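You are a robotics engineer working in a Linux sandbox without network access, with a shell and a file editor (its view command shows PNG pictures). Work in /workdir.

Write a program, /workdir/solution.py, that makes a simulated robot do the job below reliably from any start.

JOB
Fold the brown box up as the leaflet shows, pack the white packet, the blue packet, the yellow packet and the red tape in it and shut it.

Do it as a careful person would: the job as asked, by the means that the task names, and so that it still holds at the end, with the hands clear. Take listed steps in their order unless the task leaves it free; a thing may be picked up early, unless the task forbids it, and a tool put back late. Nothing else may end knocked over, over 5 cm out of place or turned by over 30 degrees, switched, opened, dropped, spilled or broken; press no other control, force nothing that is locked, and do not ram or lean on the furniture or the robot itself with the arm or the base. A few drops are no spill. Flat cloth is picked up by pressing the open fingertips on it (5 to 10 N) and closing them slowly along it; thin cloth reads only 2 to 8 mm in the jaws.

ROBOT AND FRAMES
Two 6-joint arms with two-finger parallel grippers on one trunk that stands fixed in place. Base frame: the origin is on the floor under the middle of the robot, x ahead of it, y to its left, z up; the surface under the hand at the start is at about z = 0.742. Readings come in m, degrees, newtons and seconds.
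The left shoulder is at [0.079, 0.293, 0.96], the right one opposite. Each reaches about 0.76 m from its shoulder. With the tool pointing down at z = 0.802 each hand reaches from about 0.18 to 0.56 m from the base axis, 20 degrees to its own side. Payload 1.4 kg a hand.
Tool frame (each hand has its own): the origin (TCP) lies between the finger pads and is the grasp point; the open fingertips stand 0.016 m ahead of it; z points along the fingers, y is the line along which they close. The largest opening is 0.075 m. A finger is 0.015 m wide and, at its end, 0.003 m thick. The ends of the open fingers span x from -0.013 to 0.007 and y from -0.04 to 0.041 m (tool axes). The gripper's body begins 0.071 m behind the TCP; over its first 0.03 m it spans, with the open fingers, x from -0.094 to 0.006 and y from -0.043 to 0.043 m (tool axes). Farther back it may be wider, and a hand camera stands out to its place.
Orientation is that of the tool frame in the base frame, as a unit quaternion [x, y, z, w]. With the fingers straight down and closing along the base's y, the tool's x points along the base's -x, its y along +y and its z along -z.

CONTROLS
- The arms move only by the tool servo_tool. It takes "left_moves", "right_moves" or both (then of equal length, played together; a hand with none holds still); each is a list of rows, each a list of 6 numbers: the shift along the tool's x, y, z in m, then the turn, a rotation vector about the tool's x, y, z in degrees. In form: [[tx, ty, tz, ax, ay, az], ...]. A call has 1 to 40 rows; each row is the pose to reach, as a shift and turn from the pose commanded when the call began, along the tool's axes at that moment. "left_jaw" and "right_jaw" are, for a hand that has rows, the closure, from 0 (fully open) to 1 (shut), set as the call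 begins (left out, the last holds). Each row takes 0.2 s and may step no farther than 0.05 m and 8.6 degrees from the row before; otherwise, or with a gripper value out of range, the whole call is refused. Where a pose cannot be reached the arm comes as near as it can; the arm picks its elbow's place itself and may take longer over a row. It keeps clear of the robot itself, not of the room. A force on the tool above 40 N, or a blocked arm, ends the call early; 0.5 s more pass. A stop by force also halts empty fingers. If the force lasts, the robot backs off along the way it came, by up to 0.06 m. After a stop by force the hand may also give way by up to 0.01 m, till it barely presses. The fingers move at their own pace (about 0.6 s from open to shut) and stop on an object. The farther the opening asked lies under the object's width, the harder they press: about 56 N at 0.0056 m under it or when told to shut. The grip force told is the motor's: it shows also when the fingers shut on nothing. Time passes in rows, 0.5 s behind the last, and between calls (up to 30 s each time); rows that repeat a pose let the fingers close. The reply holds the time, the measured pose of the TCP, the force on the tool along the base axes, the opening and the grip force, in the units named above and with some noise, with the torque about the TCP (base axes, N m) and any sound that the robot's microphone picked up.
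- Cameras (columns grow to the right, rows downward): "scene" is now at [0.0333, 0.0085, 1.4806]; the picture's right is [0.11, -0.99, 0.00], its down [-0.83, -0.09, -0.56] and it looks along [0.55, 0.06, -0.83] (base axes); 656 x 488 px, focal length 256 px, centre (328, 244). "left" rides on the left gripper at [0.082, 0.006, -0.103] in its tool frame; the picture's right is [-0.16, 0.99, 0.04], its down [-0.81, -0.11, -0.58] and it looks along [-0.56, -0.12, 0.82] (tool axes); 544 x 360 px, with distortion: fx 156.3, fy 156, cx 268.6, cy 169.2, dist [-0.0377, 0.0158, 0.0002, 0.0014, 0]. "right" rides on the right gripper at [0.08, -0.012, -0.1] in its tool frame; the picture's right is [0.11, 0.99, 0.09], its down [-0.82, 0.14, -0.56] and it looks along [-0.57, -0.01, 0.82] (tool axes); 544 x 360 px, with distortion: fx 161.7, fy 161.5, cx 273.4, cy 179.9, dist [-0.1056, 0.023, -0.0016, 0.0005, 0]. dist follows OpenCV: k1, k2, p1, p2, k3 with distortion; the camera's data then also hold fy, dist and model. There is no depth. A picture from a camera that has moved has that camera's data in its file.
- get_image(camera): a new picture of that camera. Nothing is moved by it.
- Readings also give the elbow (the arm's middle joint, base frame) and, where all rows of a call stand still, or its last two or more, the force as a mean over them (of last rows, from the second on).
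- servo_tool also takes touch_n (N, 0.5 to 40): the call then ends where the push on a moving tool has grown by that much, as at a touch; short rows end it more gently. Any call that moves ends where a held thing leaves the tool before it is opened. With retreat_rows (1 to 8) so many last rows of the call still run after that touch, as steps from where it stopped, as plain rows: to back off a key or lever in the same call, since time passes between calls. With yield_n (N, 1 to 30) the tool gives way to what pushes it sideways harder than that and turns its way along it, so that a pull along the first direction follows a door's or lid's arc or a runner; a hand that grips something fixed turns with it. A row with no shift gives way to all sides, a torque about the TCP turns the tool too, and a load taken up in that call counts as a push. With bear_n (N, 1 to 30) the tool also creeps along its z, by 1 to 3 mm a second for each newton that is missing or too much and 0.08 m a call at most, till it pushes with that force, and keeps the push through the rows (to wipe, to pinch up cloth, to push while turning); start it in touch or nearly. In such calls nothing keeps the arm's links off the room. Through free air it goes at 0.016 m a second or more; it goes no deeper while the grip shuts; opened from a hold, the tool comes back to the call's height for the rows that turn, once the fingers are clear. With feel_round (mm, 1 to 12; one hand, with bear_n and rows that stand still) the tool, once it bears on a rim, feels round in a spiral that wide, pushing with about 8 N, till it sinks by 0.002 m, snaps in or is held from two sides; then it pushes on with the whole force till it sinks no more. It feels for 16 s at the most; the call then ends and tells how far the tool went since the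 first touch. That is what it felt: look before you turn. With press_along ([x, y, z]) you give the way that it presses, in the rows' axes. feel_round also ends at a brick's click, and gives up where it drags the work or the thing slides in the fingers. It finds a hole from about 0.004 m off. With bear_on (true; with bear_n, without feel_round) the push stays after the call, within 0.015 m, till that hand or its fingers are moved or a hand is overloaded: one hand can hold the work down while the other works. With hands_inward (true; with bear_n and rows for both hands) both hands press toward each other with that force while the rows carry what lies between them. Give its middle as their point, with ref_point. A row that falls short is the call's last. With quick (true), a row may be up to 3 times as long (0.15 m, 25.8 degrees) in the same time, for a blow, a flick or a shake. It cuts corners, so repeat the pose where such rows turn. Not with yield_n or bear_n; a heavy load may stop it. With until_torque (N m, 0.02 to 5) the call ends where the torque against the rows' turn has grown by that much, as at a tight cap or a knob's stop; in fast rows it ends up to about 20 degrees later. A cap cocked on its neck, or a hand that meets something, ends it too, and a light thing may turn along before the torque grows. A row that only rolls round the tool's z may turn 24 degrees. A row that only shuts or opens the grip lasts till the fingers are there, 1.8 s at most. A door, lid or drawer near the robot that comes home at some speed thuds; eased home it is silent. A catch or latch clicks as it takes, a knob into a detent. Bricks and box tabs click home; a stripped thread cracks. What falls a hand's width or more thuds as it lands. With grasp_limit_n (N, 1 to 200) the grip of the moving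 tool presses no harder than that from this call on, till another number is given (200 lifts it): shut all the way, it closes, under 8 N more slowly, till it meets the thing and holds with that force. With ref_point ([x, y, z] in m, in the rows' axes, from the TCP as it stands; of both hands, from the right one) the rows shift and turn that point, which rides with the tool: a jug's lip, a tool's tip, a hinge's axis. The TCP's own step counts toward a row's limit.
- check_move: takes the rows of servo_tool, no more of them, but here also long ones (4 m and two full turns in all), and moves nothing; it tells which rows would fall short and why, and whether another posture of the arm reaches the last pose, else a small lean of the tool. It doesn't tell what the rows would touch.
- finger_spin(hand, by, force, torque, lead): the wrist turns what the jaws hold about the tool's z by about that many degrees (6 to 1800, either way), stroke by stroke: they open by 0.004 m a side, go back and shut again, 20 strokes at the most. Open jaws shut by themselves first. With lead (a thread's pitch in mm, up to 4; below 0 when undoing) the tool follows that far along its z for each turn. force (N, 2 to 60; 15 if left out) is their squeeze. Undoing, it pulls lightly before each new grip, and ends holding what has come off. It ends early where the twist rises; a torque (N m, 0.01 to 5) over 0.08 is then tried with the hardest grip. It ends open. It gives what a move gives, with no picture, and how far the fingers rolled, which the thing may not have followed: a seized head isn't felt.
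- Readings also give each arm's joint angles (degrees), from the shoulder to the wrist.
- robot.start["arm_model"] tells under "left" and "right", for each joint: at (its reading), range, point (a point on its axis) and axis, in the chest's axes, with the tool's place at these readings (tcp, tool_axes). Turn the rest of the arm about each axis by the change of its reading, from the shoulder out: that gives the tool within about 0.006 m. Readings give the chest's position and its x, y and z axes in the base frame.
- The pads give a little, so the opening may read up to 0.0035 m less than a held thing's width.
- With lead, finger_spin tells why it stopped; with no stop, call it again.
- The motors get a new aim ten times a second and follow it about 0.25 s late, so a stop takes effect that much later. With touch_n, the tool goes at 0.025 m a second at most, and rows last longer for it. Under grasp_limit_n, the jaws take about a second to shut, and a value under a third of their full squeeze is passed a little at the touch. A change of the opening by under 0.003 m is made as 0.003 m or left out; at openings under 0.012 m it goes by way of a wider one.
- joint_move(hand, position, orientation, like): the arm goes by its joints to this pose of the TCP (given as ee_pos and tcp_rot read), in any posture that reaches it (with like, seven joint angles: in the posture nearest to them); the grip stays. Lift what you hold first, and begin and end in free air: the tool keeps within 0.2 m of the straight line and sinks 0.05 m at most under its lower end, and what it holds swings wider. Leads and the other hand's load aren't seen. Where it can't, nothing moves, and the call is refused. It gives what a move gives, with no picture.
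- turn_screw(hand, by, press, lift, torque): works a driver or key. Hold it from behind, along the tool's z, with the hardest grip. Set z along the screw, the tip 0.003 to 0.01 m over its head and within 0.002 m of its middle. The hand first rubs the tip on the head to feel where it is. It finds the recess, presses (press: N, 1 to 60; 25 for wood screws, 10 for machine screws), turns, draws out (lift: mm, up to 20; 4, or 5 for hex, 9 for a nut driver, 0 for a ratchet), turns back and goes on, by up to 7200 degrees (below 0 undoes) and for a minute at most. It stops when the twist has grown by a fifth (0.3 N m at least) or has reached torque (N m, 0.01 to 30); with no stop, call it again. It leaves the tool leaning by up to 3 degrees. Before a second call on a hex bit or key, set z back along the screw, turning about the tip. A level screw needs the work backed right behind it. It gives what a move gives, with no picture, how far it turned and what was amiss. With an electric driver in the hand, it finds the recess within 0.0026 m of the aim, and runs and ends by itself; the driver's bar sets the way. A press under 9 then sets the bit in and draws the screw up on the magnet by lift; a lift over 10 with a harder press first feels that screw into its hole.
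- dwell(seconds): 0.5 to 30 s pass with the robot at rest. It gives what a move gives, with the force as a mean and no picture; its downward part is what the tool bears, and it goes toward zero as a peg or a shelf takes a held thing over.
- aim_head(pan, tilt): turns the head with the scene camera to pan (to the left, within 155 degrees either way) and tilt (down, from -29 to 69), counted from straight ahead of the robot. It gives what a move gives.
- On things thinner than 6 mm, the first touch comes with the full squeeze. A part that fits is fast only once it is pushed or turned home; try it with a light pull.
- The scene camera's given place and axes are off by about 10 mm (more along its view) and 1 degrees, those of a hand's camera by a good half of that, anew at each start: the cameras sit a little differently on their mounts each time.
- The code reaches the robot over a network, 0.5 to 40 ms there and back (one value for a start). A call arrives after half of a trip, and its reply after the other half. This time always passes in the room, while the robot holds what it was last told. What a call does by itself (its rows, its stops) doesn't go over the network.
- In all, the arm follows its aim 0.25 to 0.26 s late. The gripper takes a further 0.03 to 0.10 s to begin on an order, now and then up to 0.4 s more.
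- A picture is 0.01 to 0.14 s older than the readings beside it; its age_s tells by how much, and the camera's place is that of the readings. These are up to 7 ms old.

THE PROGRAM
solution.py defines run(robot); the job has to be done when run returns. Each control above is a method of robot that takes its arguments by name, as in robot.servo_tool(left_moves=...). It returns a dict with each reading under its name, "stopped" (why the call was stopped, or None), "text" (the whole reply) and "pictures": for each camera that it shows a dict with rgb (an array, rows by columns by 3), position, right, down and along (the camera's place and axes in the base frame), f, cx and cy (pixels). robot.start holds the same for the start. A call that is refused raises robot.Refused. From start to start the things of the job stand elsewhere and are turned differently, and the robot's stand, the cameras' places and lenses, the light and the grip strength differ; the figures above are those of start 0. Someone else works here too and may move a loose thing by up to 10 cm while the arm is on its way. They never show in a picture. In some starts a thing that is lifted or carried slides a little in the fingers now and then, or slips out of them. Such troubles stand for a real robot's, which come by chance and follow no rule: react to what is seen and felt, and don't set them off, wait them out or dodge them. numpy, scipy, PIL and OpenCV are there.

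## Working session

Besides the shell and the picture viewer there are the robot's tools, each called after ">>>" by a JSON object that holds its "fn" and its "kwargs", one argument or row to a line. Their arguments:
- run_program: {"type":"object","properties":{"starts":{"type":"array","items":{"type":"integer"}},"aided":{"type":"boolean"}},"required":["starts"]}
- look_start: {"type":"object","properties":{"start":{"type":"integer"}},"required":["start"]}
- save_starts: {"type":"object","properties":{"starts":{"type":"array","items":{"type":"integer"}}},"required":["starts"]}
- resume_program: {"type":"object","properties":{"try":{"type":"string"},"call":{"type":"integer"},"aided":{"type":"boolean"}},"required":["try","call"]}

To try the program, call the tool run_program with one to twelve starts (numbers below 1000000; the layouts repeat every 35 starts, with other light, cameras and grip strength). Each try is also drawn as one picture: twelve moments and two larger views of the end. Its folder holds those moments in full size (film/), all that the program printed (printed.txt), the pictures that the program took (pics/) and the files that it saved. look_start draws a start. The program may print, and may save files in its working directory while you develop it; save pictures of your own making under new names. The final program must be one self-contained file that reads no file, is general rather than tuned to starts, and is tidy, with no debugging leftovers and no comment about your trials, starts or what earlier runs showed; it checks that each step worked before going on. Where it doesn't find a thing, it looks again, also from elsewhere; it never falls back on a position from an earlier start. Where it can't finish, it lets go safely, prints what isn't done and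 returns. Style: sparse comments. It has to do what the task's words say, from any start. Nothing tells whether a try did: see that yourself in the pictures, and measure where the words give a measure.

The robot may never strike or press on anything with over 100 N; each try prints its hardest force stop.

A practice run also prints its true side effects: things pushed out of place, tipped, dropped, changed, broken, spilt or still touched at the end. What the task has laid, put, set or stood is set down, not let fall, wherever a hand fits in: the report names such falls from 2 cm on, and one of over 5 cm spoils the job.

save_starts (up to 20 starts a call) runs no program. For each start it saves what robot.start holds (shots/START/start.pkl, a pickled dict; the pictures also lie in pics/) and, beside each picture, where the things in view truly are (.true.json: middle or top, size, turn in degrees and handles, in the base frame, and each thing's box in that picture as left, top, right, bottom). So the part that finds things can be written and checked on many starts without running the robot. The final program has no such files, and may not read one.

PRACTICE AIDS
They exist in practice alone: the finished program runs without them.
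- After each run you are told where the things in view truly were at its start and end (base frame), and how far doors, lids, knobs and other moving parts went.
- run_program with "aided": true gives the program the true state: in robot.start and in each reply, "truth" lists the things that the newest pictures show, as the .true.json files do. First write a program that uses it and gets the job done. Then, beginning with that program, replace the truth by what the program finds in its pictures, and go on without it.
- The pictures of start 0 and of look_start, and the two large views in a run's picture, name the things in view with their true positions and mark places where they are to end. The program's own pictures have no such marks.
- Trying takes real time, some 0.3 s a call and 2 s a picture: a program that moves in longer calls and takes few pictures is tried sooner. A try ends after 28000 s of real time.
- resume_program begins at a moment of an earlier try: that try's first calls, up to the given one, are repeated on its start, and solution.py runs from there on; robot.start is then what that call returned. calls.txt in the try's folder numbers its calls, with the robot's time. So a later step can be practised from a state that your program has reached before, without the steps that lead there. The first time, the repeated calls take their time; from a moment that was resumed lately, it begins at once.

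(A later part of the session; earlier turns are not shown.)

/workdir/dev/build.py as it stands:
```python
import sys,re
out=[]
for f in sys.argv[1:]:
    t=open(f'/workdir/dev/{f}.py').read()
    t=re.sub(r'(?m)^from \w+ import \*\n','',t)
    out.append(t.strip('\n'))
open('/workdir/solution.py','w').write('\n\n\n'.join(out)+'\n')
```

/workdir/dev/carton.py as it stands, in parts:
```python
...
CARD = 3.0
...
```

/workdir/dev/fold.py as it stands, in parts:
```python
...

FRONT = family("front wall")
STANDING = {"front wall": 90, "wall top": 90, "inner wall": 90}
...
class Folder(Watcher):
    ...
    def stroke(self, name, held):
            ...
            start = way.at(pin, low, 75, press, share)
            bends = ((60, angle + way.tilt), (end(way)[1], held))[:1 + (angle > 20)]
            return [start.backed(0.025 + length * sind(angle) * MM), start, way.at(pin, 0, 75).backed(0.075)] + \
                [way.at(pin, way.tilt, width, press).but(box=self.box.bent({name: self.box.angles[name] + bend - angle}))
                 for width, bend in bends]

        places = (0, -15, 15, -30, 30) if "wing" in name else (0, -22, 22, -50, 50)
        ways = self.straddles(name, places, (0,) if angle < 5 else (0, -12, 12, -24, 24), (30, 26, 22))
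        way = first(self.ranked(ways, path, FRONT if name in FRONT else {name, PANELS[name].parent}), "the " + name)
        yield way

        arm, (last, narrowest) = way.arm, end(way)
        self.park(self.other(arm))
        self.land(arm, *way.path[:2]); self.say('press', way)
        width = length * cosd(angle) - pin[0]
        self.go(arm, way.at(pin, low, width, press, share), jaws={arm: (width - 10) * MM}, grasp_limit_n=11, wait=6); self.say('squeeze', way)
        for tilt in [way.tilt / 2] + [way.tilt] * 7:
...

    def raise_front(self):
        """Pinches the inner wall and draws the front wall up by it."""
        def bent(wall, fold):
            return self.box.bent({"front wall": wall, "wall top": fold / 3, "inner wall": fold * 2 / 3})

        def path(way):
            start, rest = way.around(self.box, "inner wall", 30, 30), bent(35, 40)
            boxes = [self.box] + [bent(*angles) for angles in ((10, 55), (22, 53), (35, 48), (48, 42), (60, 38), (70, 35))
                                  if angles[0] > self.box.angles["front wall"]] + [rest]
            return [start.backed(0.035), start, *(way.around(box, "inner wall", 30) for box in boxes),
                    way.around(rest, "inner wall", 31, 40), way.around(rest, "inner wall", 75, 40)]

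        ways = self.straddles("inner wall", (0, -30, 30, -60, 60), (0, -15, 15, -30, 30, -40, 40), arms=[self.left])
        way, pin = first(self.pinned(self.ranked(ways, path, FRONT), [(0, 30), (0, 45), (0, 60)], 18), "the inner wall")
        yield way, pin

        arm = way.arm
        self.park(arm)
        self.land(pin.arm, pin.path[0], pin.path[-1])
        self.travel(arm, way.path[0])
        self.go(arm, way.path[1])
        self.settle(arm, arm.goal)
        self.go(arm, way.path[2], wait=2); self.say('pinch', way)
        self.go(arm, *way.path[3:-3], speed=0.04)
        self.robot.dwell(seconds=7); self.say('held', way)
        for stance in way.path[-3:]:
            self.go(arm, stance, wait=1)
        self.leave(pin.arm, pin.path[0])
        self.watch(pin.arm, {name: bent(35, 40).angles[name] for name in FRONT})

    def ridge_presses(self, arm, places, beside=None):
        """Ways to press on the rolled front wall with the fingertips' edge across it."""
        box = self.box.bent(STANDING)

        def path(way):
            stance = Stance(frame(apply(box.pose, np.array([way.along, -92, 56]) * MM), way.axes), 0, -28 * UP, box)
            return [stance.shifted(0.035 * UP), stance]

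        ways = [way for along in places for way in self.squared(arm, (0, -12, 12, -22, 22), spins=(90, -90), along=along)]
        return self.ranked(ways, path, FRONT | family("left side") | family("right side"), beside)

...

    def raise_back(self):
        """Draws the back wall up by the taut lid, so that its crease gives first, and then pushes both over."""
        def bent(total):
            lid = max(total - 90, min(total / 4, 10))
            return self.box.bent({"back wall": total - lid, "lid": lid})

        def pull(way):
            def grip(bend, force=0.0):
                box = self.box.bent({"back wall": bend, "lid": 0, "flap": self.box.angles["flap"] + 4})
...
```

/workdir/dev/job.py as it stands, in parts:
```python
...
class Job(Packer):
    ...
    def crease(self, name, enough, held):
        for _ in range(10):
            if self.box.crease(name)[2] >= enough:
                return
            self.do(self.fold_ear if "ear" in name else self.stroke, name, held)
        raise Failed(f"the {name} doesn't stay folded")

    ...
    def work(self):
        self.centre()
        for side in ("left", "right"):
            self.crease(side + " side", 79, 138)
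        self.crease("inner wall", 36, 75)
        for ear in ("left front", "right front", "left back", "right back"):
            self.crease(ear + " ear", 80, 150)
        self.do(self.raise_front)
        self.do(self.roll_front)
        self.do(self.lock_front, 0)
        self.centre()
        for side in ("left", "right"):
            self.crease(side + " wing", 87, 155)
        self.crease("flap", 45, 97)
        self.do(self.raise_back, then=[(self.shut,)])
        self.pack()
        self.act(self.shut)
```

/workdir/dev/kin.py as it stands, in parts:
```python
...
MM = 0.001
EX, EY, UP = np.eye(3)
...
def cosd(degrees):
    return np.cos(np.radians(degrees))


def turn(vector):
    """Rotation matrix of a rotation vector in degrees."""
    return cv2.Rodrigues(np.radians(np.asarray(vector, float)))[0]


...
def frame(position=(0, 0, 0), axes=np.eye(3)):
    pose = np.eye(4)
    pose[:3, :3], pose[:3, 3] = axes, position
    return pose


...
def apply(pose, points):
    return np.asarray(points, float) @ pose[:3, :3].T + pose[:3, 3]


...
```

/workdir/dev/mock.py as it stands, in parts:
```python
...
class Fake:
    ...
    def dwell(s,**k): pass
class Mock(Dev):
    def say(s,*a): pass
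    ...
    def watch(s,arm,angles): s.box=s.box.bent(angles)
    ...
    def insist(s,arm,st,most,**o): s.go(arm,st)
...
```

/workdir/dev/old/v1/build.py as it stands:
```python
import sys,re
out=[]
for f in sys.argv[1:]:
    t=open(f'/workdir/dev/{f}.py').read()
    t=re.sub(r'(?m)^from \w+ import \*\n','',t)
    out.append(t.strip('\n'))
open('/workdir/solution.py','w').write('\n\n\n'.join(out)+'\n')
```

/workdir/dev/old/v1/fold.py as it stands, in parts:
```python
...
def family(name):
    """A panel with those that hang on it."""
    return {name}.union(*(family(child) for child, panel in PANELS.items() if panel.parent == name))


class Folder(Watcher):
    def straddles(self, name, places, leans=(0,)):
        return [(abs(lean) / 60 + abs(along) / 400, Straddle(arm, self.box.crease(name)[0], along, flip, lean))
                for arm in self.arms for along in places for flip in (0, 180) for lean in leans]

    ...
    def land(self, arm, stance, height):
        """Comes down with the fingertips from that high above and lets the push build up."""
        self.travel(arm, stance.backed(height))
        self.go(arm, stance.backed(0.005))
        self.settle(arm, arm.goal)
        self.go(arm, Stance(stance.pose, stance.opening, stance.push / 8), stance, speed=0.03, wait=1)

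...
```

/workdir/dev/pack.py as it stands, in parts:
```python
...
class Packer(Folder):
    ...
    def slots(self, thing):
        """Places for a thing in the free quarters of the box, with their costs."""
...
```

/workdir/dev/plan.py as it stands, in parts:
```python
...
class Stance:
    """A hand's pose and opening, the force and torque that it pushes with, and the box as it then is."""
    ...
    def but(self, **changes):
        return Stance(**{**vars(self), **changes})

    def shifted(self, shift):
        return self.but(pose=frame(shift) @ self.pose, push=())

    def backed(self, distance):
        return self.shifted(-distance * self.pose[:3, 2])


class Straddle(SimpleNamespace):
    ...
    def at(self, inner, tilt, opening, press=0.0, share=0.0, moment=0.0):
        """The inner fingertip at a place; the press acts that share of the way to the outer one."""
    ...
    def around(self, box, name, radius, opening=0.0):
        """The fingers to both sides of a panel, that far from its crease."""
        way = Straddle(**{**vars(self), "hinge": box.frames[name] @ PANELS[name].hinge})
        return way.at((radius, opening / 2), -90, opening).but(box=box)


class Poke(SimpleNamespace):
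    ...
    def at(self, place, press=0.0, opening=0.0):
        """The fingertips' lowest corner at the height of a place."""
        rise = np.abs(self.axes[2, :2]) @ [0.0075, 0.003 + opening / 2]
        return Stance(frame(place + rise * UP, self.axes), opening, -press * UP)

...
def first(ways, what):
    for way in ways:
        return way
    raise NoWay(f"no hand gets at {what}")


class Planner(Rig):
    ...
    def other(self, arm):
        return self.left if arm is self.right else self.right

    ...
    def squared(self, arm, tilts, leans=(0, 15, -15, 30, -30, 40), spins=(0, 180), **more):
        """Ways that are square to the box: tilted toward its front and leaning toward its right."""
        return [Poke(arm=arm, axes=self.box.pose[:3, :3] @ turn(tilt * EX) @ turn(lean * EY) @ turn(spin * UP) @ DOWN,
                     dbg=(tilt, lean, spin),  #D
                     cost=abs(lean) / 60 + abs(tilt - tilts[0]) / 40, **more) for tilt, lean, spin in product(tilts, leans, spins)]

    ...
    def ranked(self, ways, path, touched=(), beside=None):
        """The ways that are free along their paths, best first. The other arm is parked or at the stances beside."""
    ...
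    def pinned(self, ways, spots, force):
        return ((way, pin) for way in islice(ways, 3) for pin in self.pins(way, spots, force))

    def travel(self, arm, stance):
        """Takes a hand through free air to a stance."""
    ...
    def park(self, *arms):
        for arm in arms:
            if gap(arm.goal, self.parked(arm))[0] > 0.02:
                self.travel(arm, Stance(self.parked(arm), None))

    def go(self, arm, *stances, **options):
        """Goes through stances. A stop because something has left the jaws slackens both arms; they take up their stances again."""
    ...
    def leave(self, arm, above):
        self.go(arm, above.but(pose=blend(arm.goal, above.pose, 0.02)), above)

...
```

```bash
cd /workdir/dev; export OMP_NUM_THREADS=1
python3 - <<'E'
t=open('fold.py').read()
a=t.index('    def raise_front'); b=t.index('    def raise_back')
t=t[:a]+'''    def raise_front(self):
        """Clamps the inner wall down to its foot, which gives the wall's top its first crease, and draws the front wall up by it."""
        _, length, angle = self.box.crease("inner wall")
        wide = min(length * cosd(angle) + 20, 75)

        def stand(way, tilt, opening, press):
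            return way.at((min(52.5 - opening, 49.5) if opening < 6 else 46.5, CARD / 2), tilt, opening, press, 0.2)

        def hold(way, wall, tilt, opening=0.0):
            box = self.box.bent({"front wall": wall, "wall top": 90 + tilt - wall, "inner wall": 0})
            return way.around(box, "wall top", 2, opening)

        def path(way):
            return [stand(way, 0, wide, 0).backed(0.075), stand(way, 0, wide, 24), hold(way, 0, way.tilt),
                    *(hold(way, wall, -5) for wall in (15, 30, 45, 60, 75, 90)), hold(way, 72, -5), hold(way, 55, -5),
                    hold(way, 55, -5, 16), hold(way, 55, -5, 16).backed(0.07)]

        ways = self.straddles("front wall", (0, -30, 30, -55), (0, -12, 12, -24), (10,), [self.left])
        way, pin = first(self.pinned(self.ranked(ways, path, FRONT), [(0, 45), (0, 65), (0, 125)], 18), "the inner wall")
        yield way, pin

        arm = way.arm
        self.park(pin.arm)
        self.land(arm, *way.path[:2]); self.say('stand', way)
        for opening in np.linspace(wide, 3, int(wide / 7))[1:]:
            self.go(arm, stand(way, 0, opening, 24), grasp_limit_n=200); self.say('close', way)
        self.go(arm, way.path[2].but(push=-10 * UP), wait=2); self.say('clamp', way)
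        self.land(pin.arm, pin.path[0], pin.path[-1]); self.say('clamp', way)
        self.go(arm, *way.path[2:-4], speed=0.04)
        self.robot.dwell(seconds=7); self.say('held', way)
        self.go(arm, *way.path[-4:-2], speed=0.04)
        self.go(arm, way.path[-2], wait=1); self.say('open', way)
        self.go(arm, way.path[-1])
        self.leave(pin.arm, pin.path[0])
        self.watch(pin.arm, {name: way.path[-1].box.angles[name] for name in STANDING})

    def roll_front(self):
        """One finger stands the front wall up and backs it, the other turns the inner wall down till its tabs are at the slots."""
        rows = [(tip, -42, 70, 0) for tip in ((65, 75), (28, 82), (6, 87), (-16, 84), (-30, 84), (-42, 82))] + [((-50, 78), -42, 70, 70)]
        for fold in (80, 95, 110, 125, 140, 155, 168, 180):
            tip = np.array([-4, 55]) + np.array([-3, -3]) * (fold - 80) / 100 + (turn(fold * EX) @ [0, 1.5, 38])[1:]
            span = np.array([1.5, 15]) - tip
            rows.append((tip, max(-42, np.degrees(np.arctan2(span[1], span[0]))) * (fold < 180), min(60, np.hypot(*span)), fold))

        def path(way):
            return [way.at(*row).but(box=self.box.bent({"front wall": 90, "wall top": fold / 2, "inner wall": fold / 2}) if fold else None)
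                    for *row, fold in rows] + [way.at((-19, 15), 0, 26).backed(back) for back in (0, 0.07)]

        ways = self.straddles("front wall", (0, -25, -45), (0, -12, 12, -24), arms=[self.left])
        way, pin = first(self.pinned(self.ranked(ways, path, FRONT), [(0, 50), (0, 70), (0, 125)], 18), "the front wall")
        yield way, pin

        arm = way.arm
        self.park(pin.arm)
        self.travel(arm, way.path[0])
        self.land(pin.arm, pin.path[0], pin.path[-1])
        for stance in way.path[1:-2]:
            self.insist(arm, stance, 8, speed=0.04, grasp_limit_n=200); self.say('roll', way)
        self.go(arm, way.path[-3], jaws={arm: 0.006}, wait=20); self.say('squeeze', way)
        self.go(arm, way.path[-2], wait=2); self.say('open', way)
        self.go(arm, way.path[-1])
        self.leave(pin.arm, pin.path[0])
        self.watch(pin.arm, STANDING)

    def lock_front(self, along):
        """Presses the tabs home, with the fingertips' edge across the wall's top."""
        def path(way):
            stance = Stance(frame(apply(self.box.pose, np.array([along, -92, 55]) * MM), way.axes), 0, -28 * UP)
            return [stance.shifted(0.035 * UP), stance]

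        ways = [way for arm in self.arms for way in self.squared(arm, (-5, -15, -25), spins=(90, -90))]
        way = first(self.ranked(ways, path, FRONT), "the front wall's top")
        yield way

        self.park(self.other(way.arm))
        self.land(way.arm, *way.path); self.say('ridge', way.arm)
        self.go(way.arm, way.path[1].but(push=-31 * UP), wait=20); self.say('ridge', way.arm)
        self.leave(way.arm, way.path[0])
        self.watch(way.arm, STANDING)

'''+t[b:]
t=t.replace('FRONT = family("front wall")','FRONT = family("front wall") | {"left front ear", "right front ear"}')
t=t.replace("FRONT if name in FRONT else","STANDING if name in STANDING else")
open('fold.py','w').write(t)
t=open('job.py').read()
t=t.replace('"inner wall", 36, 75','"inner wall", 46, 92')
open('job.py','w').write(t)
E
time python3 -m cProfile -o /tmp/prof mock.py 21; tail -n +13 /tmp/mock/21/log.txt; python3 -c "
import pstats; pstats.Stats('/tmp/prof').sort_stats('cumtime').print_stats(30)" | cut -c1-130 | tail -28
```

```text
21 75s drags 0 carries 0 slides 0 lacks 0 FAILED no hand gets at the inner wall {'touched2': 2941, 'reach': 4551, 'virtual': 1135, 'plate1': 13}
  no way no hand gets at the inner wall {'touched2': 13, 'reach': 18, 'virtual': 1}
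      283    0.002    0.000   71.961    0.254 /workdir/dev/plan.py:61(first)
      303    0.091    0.000   71.823    0.237 /workdir/dev/plan.py:140(ranked)
      279    0.004    0.000   71.073    0.255 /workdir/dev/plan.py:169(<genexpr>)
      270    0.394    0.001   70.772    0.262 /workdir/dev/job.py:7(possible)
      271    0.004    0.000   70.540    0.260 /workdir/dev/fold.py:90(raise_front)
  348/347    0.001    0.000   70.257    0.202 {built-in method builtins.next}
     8672    0.085    0.000   35.747    0.004 /workdir/dev/fold.py:102(path)
     8925    0.373    0.000   35.281    0.004 /workdir/dev/plan.py:113(ease)
    95392    0.124    0.000   32.761    0.000 /workdir/dev/fold.py:98(hold)
    96448    2.862    0.000   19.512    0.000 /workdir/dev/carton.py:67(__init__)
    96177    0.108    0.000   19.499    0.000 /workdir/dev/carton.py:72(bent)
  1625514    4.857    0.000   18.846    0.000 /workdir/dev/kin.py:67(about)
    60704    0.030    0.000   17.859    0.000 /workdir/dev/fold.py:104(<genexpr>)
    53841    0.503    0.000   15.381    0.000 /workdir/dev/arm.py:94(solve)
    10099    0.167    0.000   15.321    0.002 /workdir/dev/plan.py:103(room)
   113568    2.794    0.000   14.232    0.000 /workdir/dev/plan.py:25(at)
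    95392    0.347    0.000   13.291    0.000 /workdir/dev/plan.py:34(around)
  2266618    2.274    0.000   12.863    0.000 /workdir/dev/kin.py:44(turn)
   161583    4.945    0.000   11.745    0.000 /workdir/dev/arm.py:48(inverse)
    71237    1.733    0.000   11.624    0.000 /workdir/dev/body.py:52(distance)
  2266618   10.192    0.000   10.192    0.000 {Rodrigues}
  2283423    2.480    0.000    7.003    0.000 /workdir/dev/kin.py:53(frame)
588630/529814    0.130    0.000    5.001    0.000 {built-in method builtins.min}


real	1m15.853s
user	1m14.712s
sys	0m0.092s
```

```bash
cd /workdir; ls -la dev; wc -l dev/*.py; cat dev/b.sh
```

```text
total 296
drwxr-xr-x 3 agent agent   4096 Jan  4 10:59 .
drwxr-xr-x 8 agent agent   4096 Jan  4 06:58 ..
-rw-r--r-- 1 agent agent   5998 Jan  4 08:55 arm.py
-rw-r--r-- 1 agent agent    225 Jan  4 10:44 b.sh
-rw-r--r-- 1 agent agent   3562 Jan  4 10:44 body.py
-rw-r--r-- 1 agent agent    228 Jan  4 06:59 build.py
-rw-r--r-- 1 agent agent   5485 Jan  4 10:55 carton.py
-rw-r--r-- 1 agent agent   5542 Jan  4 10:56 dbg.py
-rw-r--r-- 1 agent agent  16460 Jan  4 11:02 fold.py
-rw-r--r-- 1 agent agent   3744 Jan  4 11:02 job.py
-rw-r--r-- 1 agent agent   2092 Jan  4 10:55 kin.py
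-rw-r--r-- 1 agent agent    110 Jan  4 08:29 last.sh
-rw-r--r-- 1 agent agent 140214 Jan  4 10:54 layouts.pkl
-rw-r--r-- 1 agent agent   1639 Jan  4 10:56 mock.py
-rw-r--r-- 1 agent agent    325 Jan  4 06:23 mont.py
drwxr-xr-x 3 agent agent   4096 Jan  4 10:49 old
-rw-r--r-- 1 agent agent  10058 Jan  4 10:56 pack.py
-rw-r--r-- 1 agent agent  12987 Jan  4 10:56 plan.py
-rw-r--r-- 1 agent agent   6538 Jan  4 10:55 rig.py
-rw-r--r-- 1 agent agent    805 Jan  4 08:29 show.py
-rw-r--r-- 1 agent agent    984 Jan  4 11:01 t1.py
-rw-r--r-- 1 agent agent   8570 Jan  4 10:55 vis.py
-rw-r--r-- 1 agent agent   4235 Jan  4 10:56 watch.py
-rw-r--r-- 1 agent agent    253 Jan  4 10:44 x1.py
  121 dev/arm.py
   66 dev/body.py
    7 dev/build.py
  111 dev/carton.py
   77 dev/dbg.py
  284 dev/fold.py
   93 dev/job.py
   86 dev/kin.py
   35 dev/mock.py
    8 dev/mont.py
  162 dev/pack.py
  238 dev/plan.py
  119 dev/rig.py
   15 dev/show.py
   19 dev/t1.py
  167 dev/vis.py
   73 dev/watch.py
    6 dev/x1.py
 1687 total
cd /workdir/dev; python3 build.py kin arm body carton vis0 rig0 plan survey fold dbg $1 && python3 -m pyflakes /workdir/solution.py 2>/dev/null | head; python3 -c "import ast;ast.parse(open(\"/workdir/solution.py\").read())"
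```

```bash
cd /workdir/dev; cat kin.py arm.py body.py carton.py
```

```text
import heapq
from itertools import islice, product
from types import SimpleNamespace

import cv2
import numpy as np
from scipy import ndimage
from scipy.optimize import least_squares
from scipy.spatial import ConvexHull
from scipy.spatial.distance import cdist
from scipy.spatial.transform import Rotation

MM = 0.001
EX, EY, UP = np.eye(3)


WHYS = {}  #D
def log(*a):  #D
    with open('log.txt', 'a') as f: print(*a, file=f)  #D
class Failed(Exception):
    pass


class NoWay(Failed):
    pass


# ---------------------------------------------------------------- geometry


def unit(v):
    v = np.asarray(v, float)
    return v / np.maximum(np.linalg.norm(v, axis=-1, keepdims=True), 1e-12)


def sind(degrees):
    return np.sin(np.radians(degrees))


def cosd(degrees):
    return np.cos(np.radians(degrees))


def turn(vector):
    """Rotation matrix of a rotation vector in degrees."""
    return cv2.Rodrigues(np.radians(np.asarray(vector, float)))[0]


def turn_vector(matrix):
    return Rotation.from_matrix(matrix).as_rotvec(degrees=True)


def frame(position=(0, 0, 0), axes=np.eye(3)):
    pose = np.eye(4)
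    pose[:3, :3], pose[:3, 3] = axes, position
    return pose


def invert(pose):
    return frame(-pose[:3, :3].T @ pose[:3, 3], pose[:3, :3].T)


def apply(pose, points):
    return np.asarray(points, float) @ pose[:3, :3].T + pose[:3, 3]


def about(point, axis, degrees):
    """The motion that turns about a line."""
    axes = turn(np.asarray(axis, float) * degrees)
    return frame(point - axes @ point, axes)


def nudge(six):
    """A small motion, from three shifts in mm and three turns in degrees."""
    return frame(np.asarray(six[:3]) * MM, turn(six[3:6]))


def blend(a, b, share):
    spin = turn_vector(a[:3, :3].T @ b[:3, :3])
    return frame(a[:3, 3] + share * (b[:3, 3] - a[:3, 3]), a[:3, :3] @ turn(share * spin))


def gap(a, b):
    """Distance (m) and angle (degrees) between two poses."""
    cosine = (np.trace(a[:3, :3].T @ b[:3, :3]) - 1) / 2
    return np.linalg.norm(a[:3, 3] - b[:3, 3]), np.degrees(np.arccos(np.clip(cosine, -1, 1)))
from kin import *

# ---------------------------------------------------------------- arms

JOINTS = [0, 1, 3, 4, 5, 6]
SQUARE = np.array([0.0, 0.0, 90.0, 90.0, 90.0, 0.0])
STRAIGHTEST = 32.0
DOWN = np.diag([-1.0, 1.0, -1.0])
TIP = frame([0, 0, 0.016])
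SAG = np.array([0, 0.07, 0.02, 0.5, 0.5, 0.5])  # degrees per N m
SOFTNESS = np.degrees(1 / np.array([80.0, 80, 80, 10, 10, 10]))
FRICTION = np.array([0.17, 0.38, 0.26, 0.2, 0.2, 0.2])  # degrees of lag


class Arm:
    """One arm with its calibration. Its poses are those of the point between the fingertips."""

    def __init__(self, name, model, chest):
        self.name = name
        self.range = np.array(model["range"])[JOINTS]
        self.range[2, 0] = STRAIGHTEST
        self.points, self.axes = [], []
        pose = frame(chest)
        for j, angle in zip(JOINTS, SQUARE):
            point, axis = np.array(model["point"][j]), unit(model["axis"][j])
            self.points.append(apply(pose, point))
            self.axes.append(np.round(pose[:3, :3] @ axis))
            pose = pose @ about(point, axis, angle - model["at"][j])
        tool_axes = np.round(pose[:3, :3] @ np.array(model["tool_axes"]).T)
        self.tool = frame(apply(pose, model["tcp"]), tool_axes) @ TIP
        self.wrist = np.array([*self.points[3][:2], self.points[4][2]])
        self.offsets, self.foot, self.mount = np.zeros(6), np.eye(4), np.eye(4)
        self.shift = np.zeros(3)
        self.aim = self.read = self.goal = None
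        self.push, self.lead = np.zeros(6), np.zeros(6)
        self.opening, self.force = 0.075, np.zeros(3)

    def links(self, angles):
        poses, pose = [], np.eye(4)
        for point, axis, angle in zip(self.points, self.axes, angles - SQUARE):
            pose = pose @ about(point, axis, angle)
            poses.append(pose)
        return poses

    def forward(self, angles):
        return self.links(angles)[-1] @ self.tool

    def inverse(self, pose):
        """Joint angles for a pose, and their least distance from a limit."""
        foot, shoulder, elbow, fore = self.points[:4]
        motion = pose @ invert(self.tool)
        wrist = apply(motion, self.wrist) - foot
        heading = np.arctan2(wrist[1], wrist[0])
        m = turn(-np.degrees(heading) * UP) @ motion[:3, :3]
        pitch, roll = np.arctan2(m[0, 2], m[2, 2]), np.arctan2(m[1, 0], m[1, 1])
        lean = -np.arcsin(np.clip(m[1, 2], -1, 1))
        drop = fore[2] - self.wrist[2]
        out = np.hypot(*wrist[:2]) + drop * np.sin(pitch) - (shoulder - foot)[0]
        high = wrist[2] + drop * np.cos(pitch) - (shoulder - foot)[2]
        upper, lower = np.linalg.norm(elbow - shoulder), np.linalg.norm(fore - elbow)
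        cosine = (out ** 2 + high ** 2 - upper ** 2 - lower ** 2) / (2 * upper * lower)
        bend = np.arccos(np.clip(cosine, -1, 1))
        first = np.arctan2(out, high) - np.arctan2(lower * np.sin(bend), upper + lower * np.cos(bend))
        second = bend + np.arctan2((fore - elbow)[2], (fore - elbow)[0])
        angles = np.degrees([heading * self.axes[0][2], first, second, np.pi + pitch - first - second,
                             np.pi / 2 + lean * self.axes[4][0], roll * self.axes[5][2]])
        return angles, self.margin(angles) - 200 * max(cosine - 1, 0)

    def margin(self, angles):
        return min(np.min(angles - self.range[:, 0]), np.min(self.range[:, 1] - angles))

    def sag(self, angles):
        links, p = self.links(angles), self.points
        middles = [p[0], (p[1] + p[2]) / 2, (p[2] + p[3]) / 2, p[3] + [0.02, 0, -0.05], self.wrist,
                   self.wrist + [-0.01, 0, -0.08]]
        weights = 9.8 * np.array([0, 1.4, 1.0, 0.45, 0.35, 0.6])
        places = np.array([apply(link, middle) for link, middle in zip(links, middles)])
        torques = np.zeros(6)
        for j, link in enumerate(links):
            lever, axis = weights[j:] @ (places[j:] - apply(link, p[j])), link[:3, :3] @ self.axes[j]
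            torques[j] = lever[0] * axis[1] - lever[1] * axis[0]
        return SAG * torques

    def base(self, angles):
        """The readings' error as a whole. Its shift dwindles as the arm gets straight."""
        outward = abs(self.shift @ turn(angles[0] * self.axes[0])[:, 0]) / MM
        return frame(self.shift * min(1, 0.415 * max(angles[2] - 14, 1) / max(outward, 0.1))) @ self.foot

    def to_true(self, read, push=np.zeros(6)):
        angles = self.inverse(read)[0]
        give = SAG * self.torques(angles, push) if np.any(push) else 0
        return self.base(angles) @ self.forward(angles + self.offsets + self.sag(angles) - give)

    def solve(self, pose):
        """The links' true angles for a pose, and their distance from a limit."""
        angles = self.inverse(frame(-self.shift) @ pose)[0]
        for _ in range(2):
            angles, margin = self.inverse(invert(self.base(angles)) @ pose)
        return angles, min(margin, self.margin(angles - self.offsets))

    def torques(self, angles, push):
        links = self.links(angles)
        tip = (links[-1] @ self.tool)[:3, 3]
        return np.array([(np.cross(tip - apply(link, point), push[:3]) + push[3:]) @ link[:3, :3] @ axis
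                         for link, point, axis in zip(links, self.points, self.axes)])

    def motors(self, pose, push=np.zeros(6)):
        """The motors' angles for a pose, and what must be added to them to push with a force."""
        angles = self.solve(pose)[0]
        give = self.torques(angles, push) * (SOFTNESS + SAG) if np.any(push) else 0
        return angles - self.offsets - self.sag(angles), give

    def lack(self):
        """The push that the fingertips lack to be at their goal."""
        angles = self.solve(self.goal)[0]
        levers = np.array([self.torques(angles, way) for way in np.eye(6)[:3]])
        return np.r_[np.linalg.solve(levers * np.radians(SOFTNESS) @ levers.T, (self.goal - self.pose)[:3, 3]), 0, 0, 0]

    @property
    def pose(self):
        return self.to_true(self.read, self.push)
from arm import *

# ---------------------------------------------------------------- the robot's shape


def corners(xs, ys, zs):
    return np.array([[x, y, z] for x in xs for y in ys for z in zs], float)


FINGER = np.vstack([corners((-7.5, 7.5), (0, 3), [0]), corners((-60, 7.5), (0, 22), [-72])]) * MM
PALM = np.vstack([corners((-94, 7), (-48, 48), (-87, -112)), corners((-88, 7), (-22, 22), [-70])]) * MM
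KNUCKLE = np.vstack([corners((-44, 7.5), (0, 17), [-48]), corners((-90, 7.5), (0, 26), (-70, -87))]) * MM
CAMERA = np.vstack([corners((66, 100), (-20, 20), (-104, -140)), corners([0], (-12, 12), (-125, -150))]) * MM
TRUNK = np.array([[[-0.1, -0.43, 0.79], [0.152, 0.43, 0.862]]] +
                 [[[-0.02, y - 0.06, 0.86], [0.125, y + 0.06, 0.99]] for y in (-0.293, 0.293)])


class Solid:
    def __init__(self, points):
        self.points, self.planes = points, np.unique(ConvexHull(points).equations.round(6), axis=0)

    def distance(self, points):
        return np.min((points @ self.planes[:, :3].T + self.planes[:, 3]).max(1), initial=1)


JAW_PARTS, HAND_PARTS = [Solid(FINGER), Solid(KNUCKLE)], [Solid(PALM), Solid(CAMERA)]


class Shape:
    """An arm in one posture: its hand as convex solids, the rest as a chain of balls."""

    RADII = np.r_[[0.042] * 7, [0.04] * 7, [0.036] * 6]

    def __init__(self, arm, angles, opening, base=np.eye(4)):
        links = base @ np.array(arm.links(angles))
        self.pose, self.opening = links[5] @ arm.tool, opening
        shoulder, elbow, fore = (apply(links[j], arm.points[j]) for j in (1, 2, 3))
        wrist, palm = apply(links[3], arm.wrist), apply(self.pose, [-0.044, 0, -0.135])
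        self.balls = np.vstack([np.linspace(shoulder, elbow, 7),
                                np.linspace(apply(links[2], arm.points[2] + [0.03, 0, 0.055]), fore, 7),
                                np.linspace(wrist, palm, 3), apply(links[3], arm.wrist + [[0, 0, 0.035], [0.035, 0, 0], [0.03, 0, 0.04]])])
        jaw = np.vstack([FINGER, KNUCKLE]) + EY * opening / 2
        self.corners = apply(self.pose, np.vstack([jaw[:4], jaw[:4] * [1, -1, 1], jaw[4:], jaw[4:] * [1, -1, 1], PALM, CAMERA]))

    def bodies(self):
        """Convex bodies that cover the arm."""
        cube = corners((-1, 1), (-1, 1), (-1, 1)) * 0.034
        jaws = [(part + EY * self.opening / 2) * [1, sign, 1] for part in (FINGER, KNUCKLE) for sign in (1, -1)]
        return [apply(self.pose, part) for part in (*jaws, PALM, CAMERA)] + \
            [np.vstack([self.balls[a] + cube, self.balls[b] + cube]) for a, b in ((0, 6), (6, 7), (7, 13), (13, 19), (18, 19), (17, 16))]

    def distance(self, points, fingers=True):
        local = apply(invert(self.pose), points)
        local = local[np.linalg.norm(local - [0, 0, -0.08], axis=1) < 0.18]
        folded = np.c_[local[:, 0], np.abs(local[:, 1]) - self.opening / 2, local[:, 2]]
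        return min(*(part.distance(local) for part in HAND_PARTS), *(part.distance(folded) for part in JAW_PARTS[not fingers:]),
                   np.min(cdist(points, self.balls) - self.RADII, initial=1))

    def from_trunk(self):
        points = np.vstack([self.corners, self.balls[10:]])[:, None]
        away = np.linalg.norm(points - np.clip(points, TRUNK[:, 0], TRUNK[:, 1]), axis=2).min(1)
        return np.min(away - np.r_[np.zeros(len(self.corners)), self.RADII[10:]])

    def from_arm(self, other):
        return min(self.distance(other.corners), other.distance(self.corners),
                   self.distance(other.balls) - 0.04, other.distance(self.balls) - 0.04)
from body import *

# ---------------------------------------------------------------- the box

CARD = 3.0


def mirrored(half):
    return np.vstack([half, (np.array(half) * [-1, 1])[::-1]])


def rim(polygon, step=5):
    """Points (mm) along a counter-clockwise polygon, with the directions of its edges."""
    points, ways = [], []
    for a, b in zip(polygon, np.roll(polygon, -1, 0)):
        count = int(np.linalg.norm(b - a) / step)
        for k in range(count if count > 1 else 0):
            points.append([*(a + (b - a) * (k + 0.5) / count), 0])
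            ways.append([*unit(b - a), 0])
    return np.array(points), np.array(ways)


class Panel:
    """A part of the blank, in mm as it lies flat. Its hinge's frame has x along the crease and y out into the panel."""

    def __init__(self, parent, crease, out, outline):
        self.parent, self.outline = parent, np.array(outline, float)
        self.hinge = frame(np.r_[crease, 0] * MM, np.stack([np.cross(out, UP), out, UP], 1))
        self.length = np.max((self.outline - crease) @ out[:2])
        edges = np.roll(self.outline, -1, 0) - self.outline
        normals = unit(edges[:, ::-1] * [1, -1])
        self.lines = np.c_[normals, -(normals * self.outline).sum(1)]
        grid = corners(*(np.arange(a, b, 12) for a, b in zip(self.outline.min(0), self.outline.max(0))), [0])
        self.points = np.vstack([rim(self.outline, 8)[0], np.c_[self.outline, 0 * edges[:, 0]],
                                 grid[self.outside(grid) < -5]]) * MM

    def outside(self, points):
        return (points[..., :2] @ self.lines[:, :2].T + self.lines[:, 2]).max(-1)


def cut_blank():
    panels = {
        "floor": Panel(None, (0, 0), EY, mirrored([[91.5, -96.6], [91.5, 96.6]])),
        "front wall": Panel("floor", (0, -96.6), -EY, mirrored([[93, -147.7], [93, -96.6]])),
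        "wall top": Panel("front wall", (0, -147.7), -EY, mirrored([[88.7, -154.3], [88.7, -147.7]])),
        "inner wall": Panel("wall top", (0, -154.3), -EY, mirrored([[86.3, -205], [88.7, -154.3]])),
        "back wall": Panel("floor", (0, 96.6), EY, mirrored([[92, 96.6], [92, 147.6]])),
        "lid": Panel("back wall", (0, 147.6), EY, mirrored([[87.5, 147.6], [87.5, 330]])),
        "flap": Panel("lid", (0, 330), EY, mirrored([[83.5, 330], [71, 373]]))}
    for side, sign in (("right ", 1), ("left ", -1)):
        for name, parent, crease, out, outline in (
                ("side", "floor", (91.5, 0), EX, [[91.5, -93], [142.5, -93], [142.5, 93], [91.5, 93]]),
                ("front ear", side + "side", (118, -93), -EY, [[94.5, -154.5], [130, -154.5], [141, -133], [141, -93], [94.5, -93]]),
                ("back ear", side + "side", (118, 93), EY, [[94.5, 93], [141, 93], [141, 131], [130, 151], [94.5, 151]]),
                ("wing", "lid", (87.5, 253), EX, [[87.5, 152], [100, 157], [112, 168], [122, 182], [131, 200], [131, 307], [87.5, 323]])):
            flip = np.array([sign, 1])
            panels[side + name] = Panel(parent, crease * flip, out * [sign, 1, 1], (outline * flip)[::sign])
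    return panels


PANELS = cut_blank()


class Carton:
    """The box: the pose of its floor and the angles of its creases."""

    def __init__(self, pose, angles=None):
        self.pose, self.angles, self.frames = pose, {**dict.fromkeys(PANELS, 0.0), **(angles or {})}, {None: pose}
        for name, panel in PANELS.items():
            self.frames[name] = self.frames[panel.parent] @ about(panel.hinge[:3, 3], panel.hinge[:3, 0], self.angles[name])

    def bent(self, angles):
        return Carton(self.pose, {**self.angles, **angles})

    def moved(self, motion):
        return Carton(motion @ self.pose, self.angles)

    def crease(self, name):
        """A panel's hinge, length and angle. The two creases of the wall's top count as one."""
        panel = PANELS["wall top" if name == "inner wall" else name]
        hinge = self.frames[panel.parent] @ panel.hinge
        edge = apply(invert(hinge) @ self.frames[name] @ PANELS[name].hinge, PANELS[name].length * MM * EY) / MM
        return hinge, np.hypot(*edge[1:]), np.degrees(np.arctan2(-edge[1], edge[2])) + 90

    def cloud(self, names=PANELS):
        return np.vstack([np.zeros((0, 3))] + [apply(self.frames[name], PANELS[name].points) for name in names])


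def family(name):
    """A panel with those that hang on it."""
    return {name}.union(*(family(child) for child, panel in PANELS.items() if panel.parent == name))


# ---------------------------------------------------------------- the things to pack

SIZES = {"white packet": (58, 46, 22), "blue packet": (58, 42, 21), "yellow packet": (55, 36, 20), "red tape": (54, 54, 19)}


class Thing:
    """A packet or the tape. Its pose is that of the middle of its underside."""

    def __init__(self, name, pose, size=None):
        self.name, self.pose, self.size = name, pose, np.array(SIZES[name] if size is None else size, float)
        self.round = self.size[0] == self.size[1]
        spokes = np.arange(0, 360, 30) if self.round else np.arange(45, 360, 90)
        self.outline = np.c_[cosd(spokes), sind(spokes)] * self.size[:2] / (2 if self.round else np.sqrt(2))
        edge = np.vstack([rim(self.outline)[0], np.c_[self.outline, 0 * spokes]])
        self.cloud = apply(pose, np.vstack([edge * share + self.size[2] * level * UP for share, level in ((1, 0.4), (1, 1), (0.5, 1))]) * MM)

    def moved(self, motion):
        return Thing(self.name, motion @ self.pose, self.size)
```

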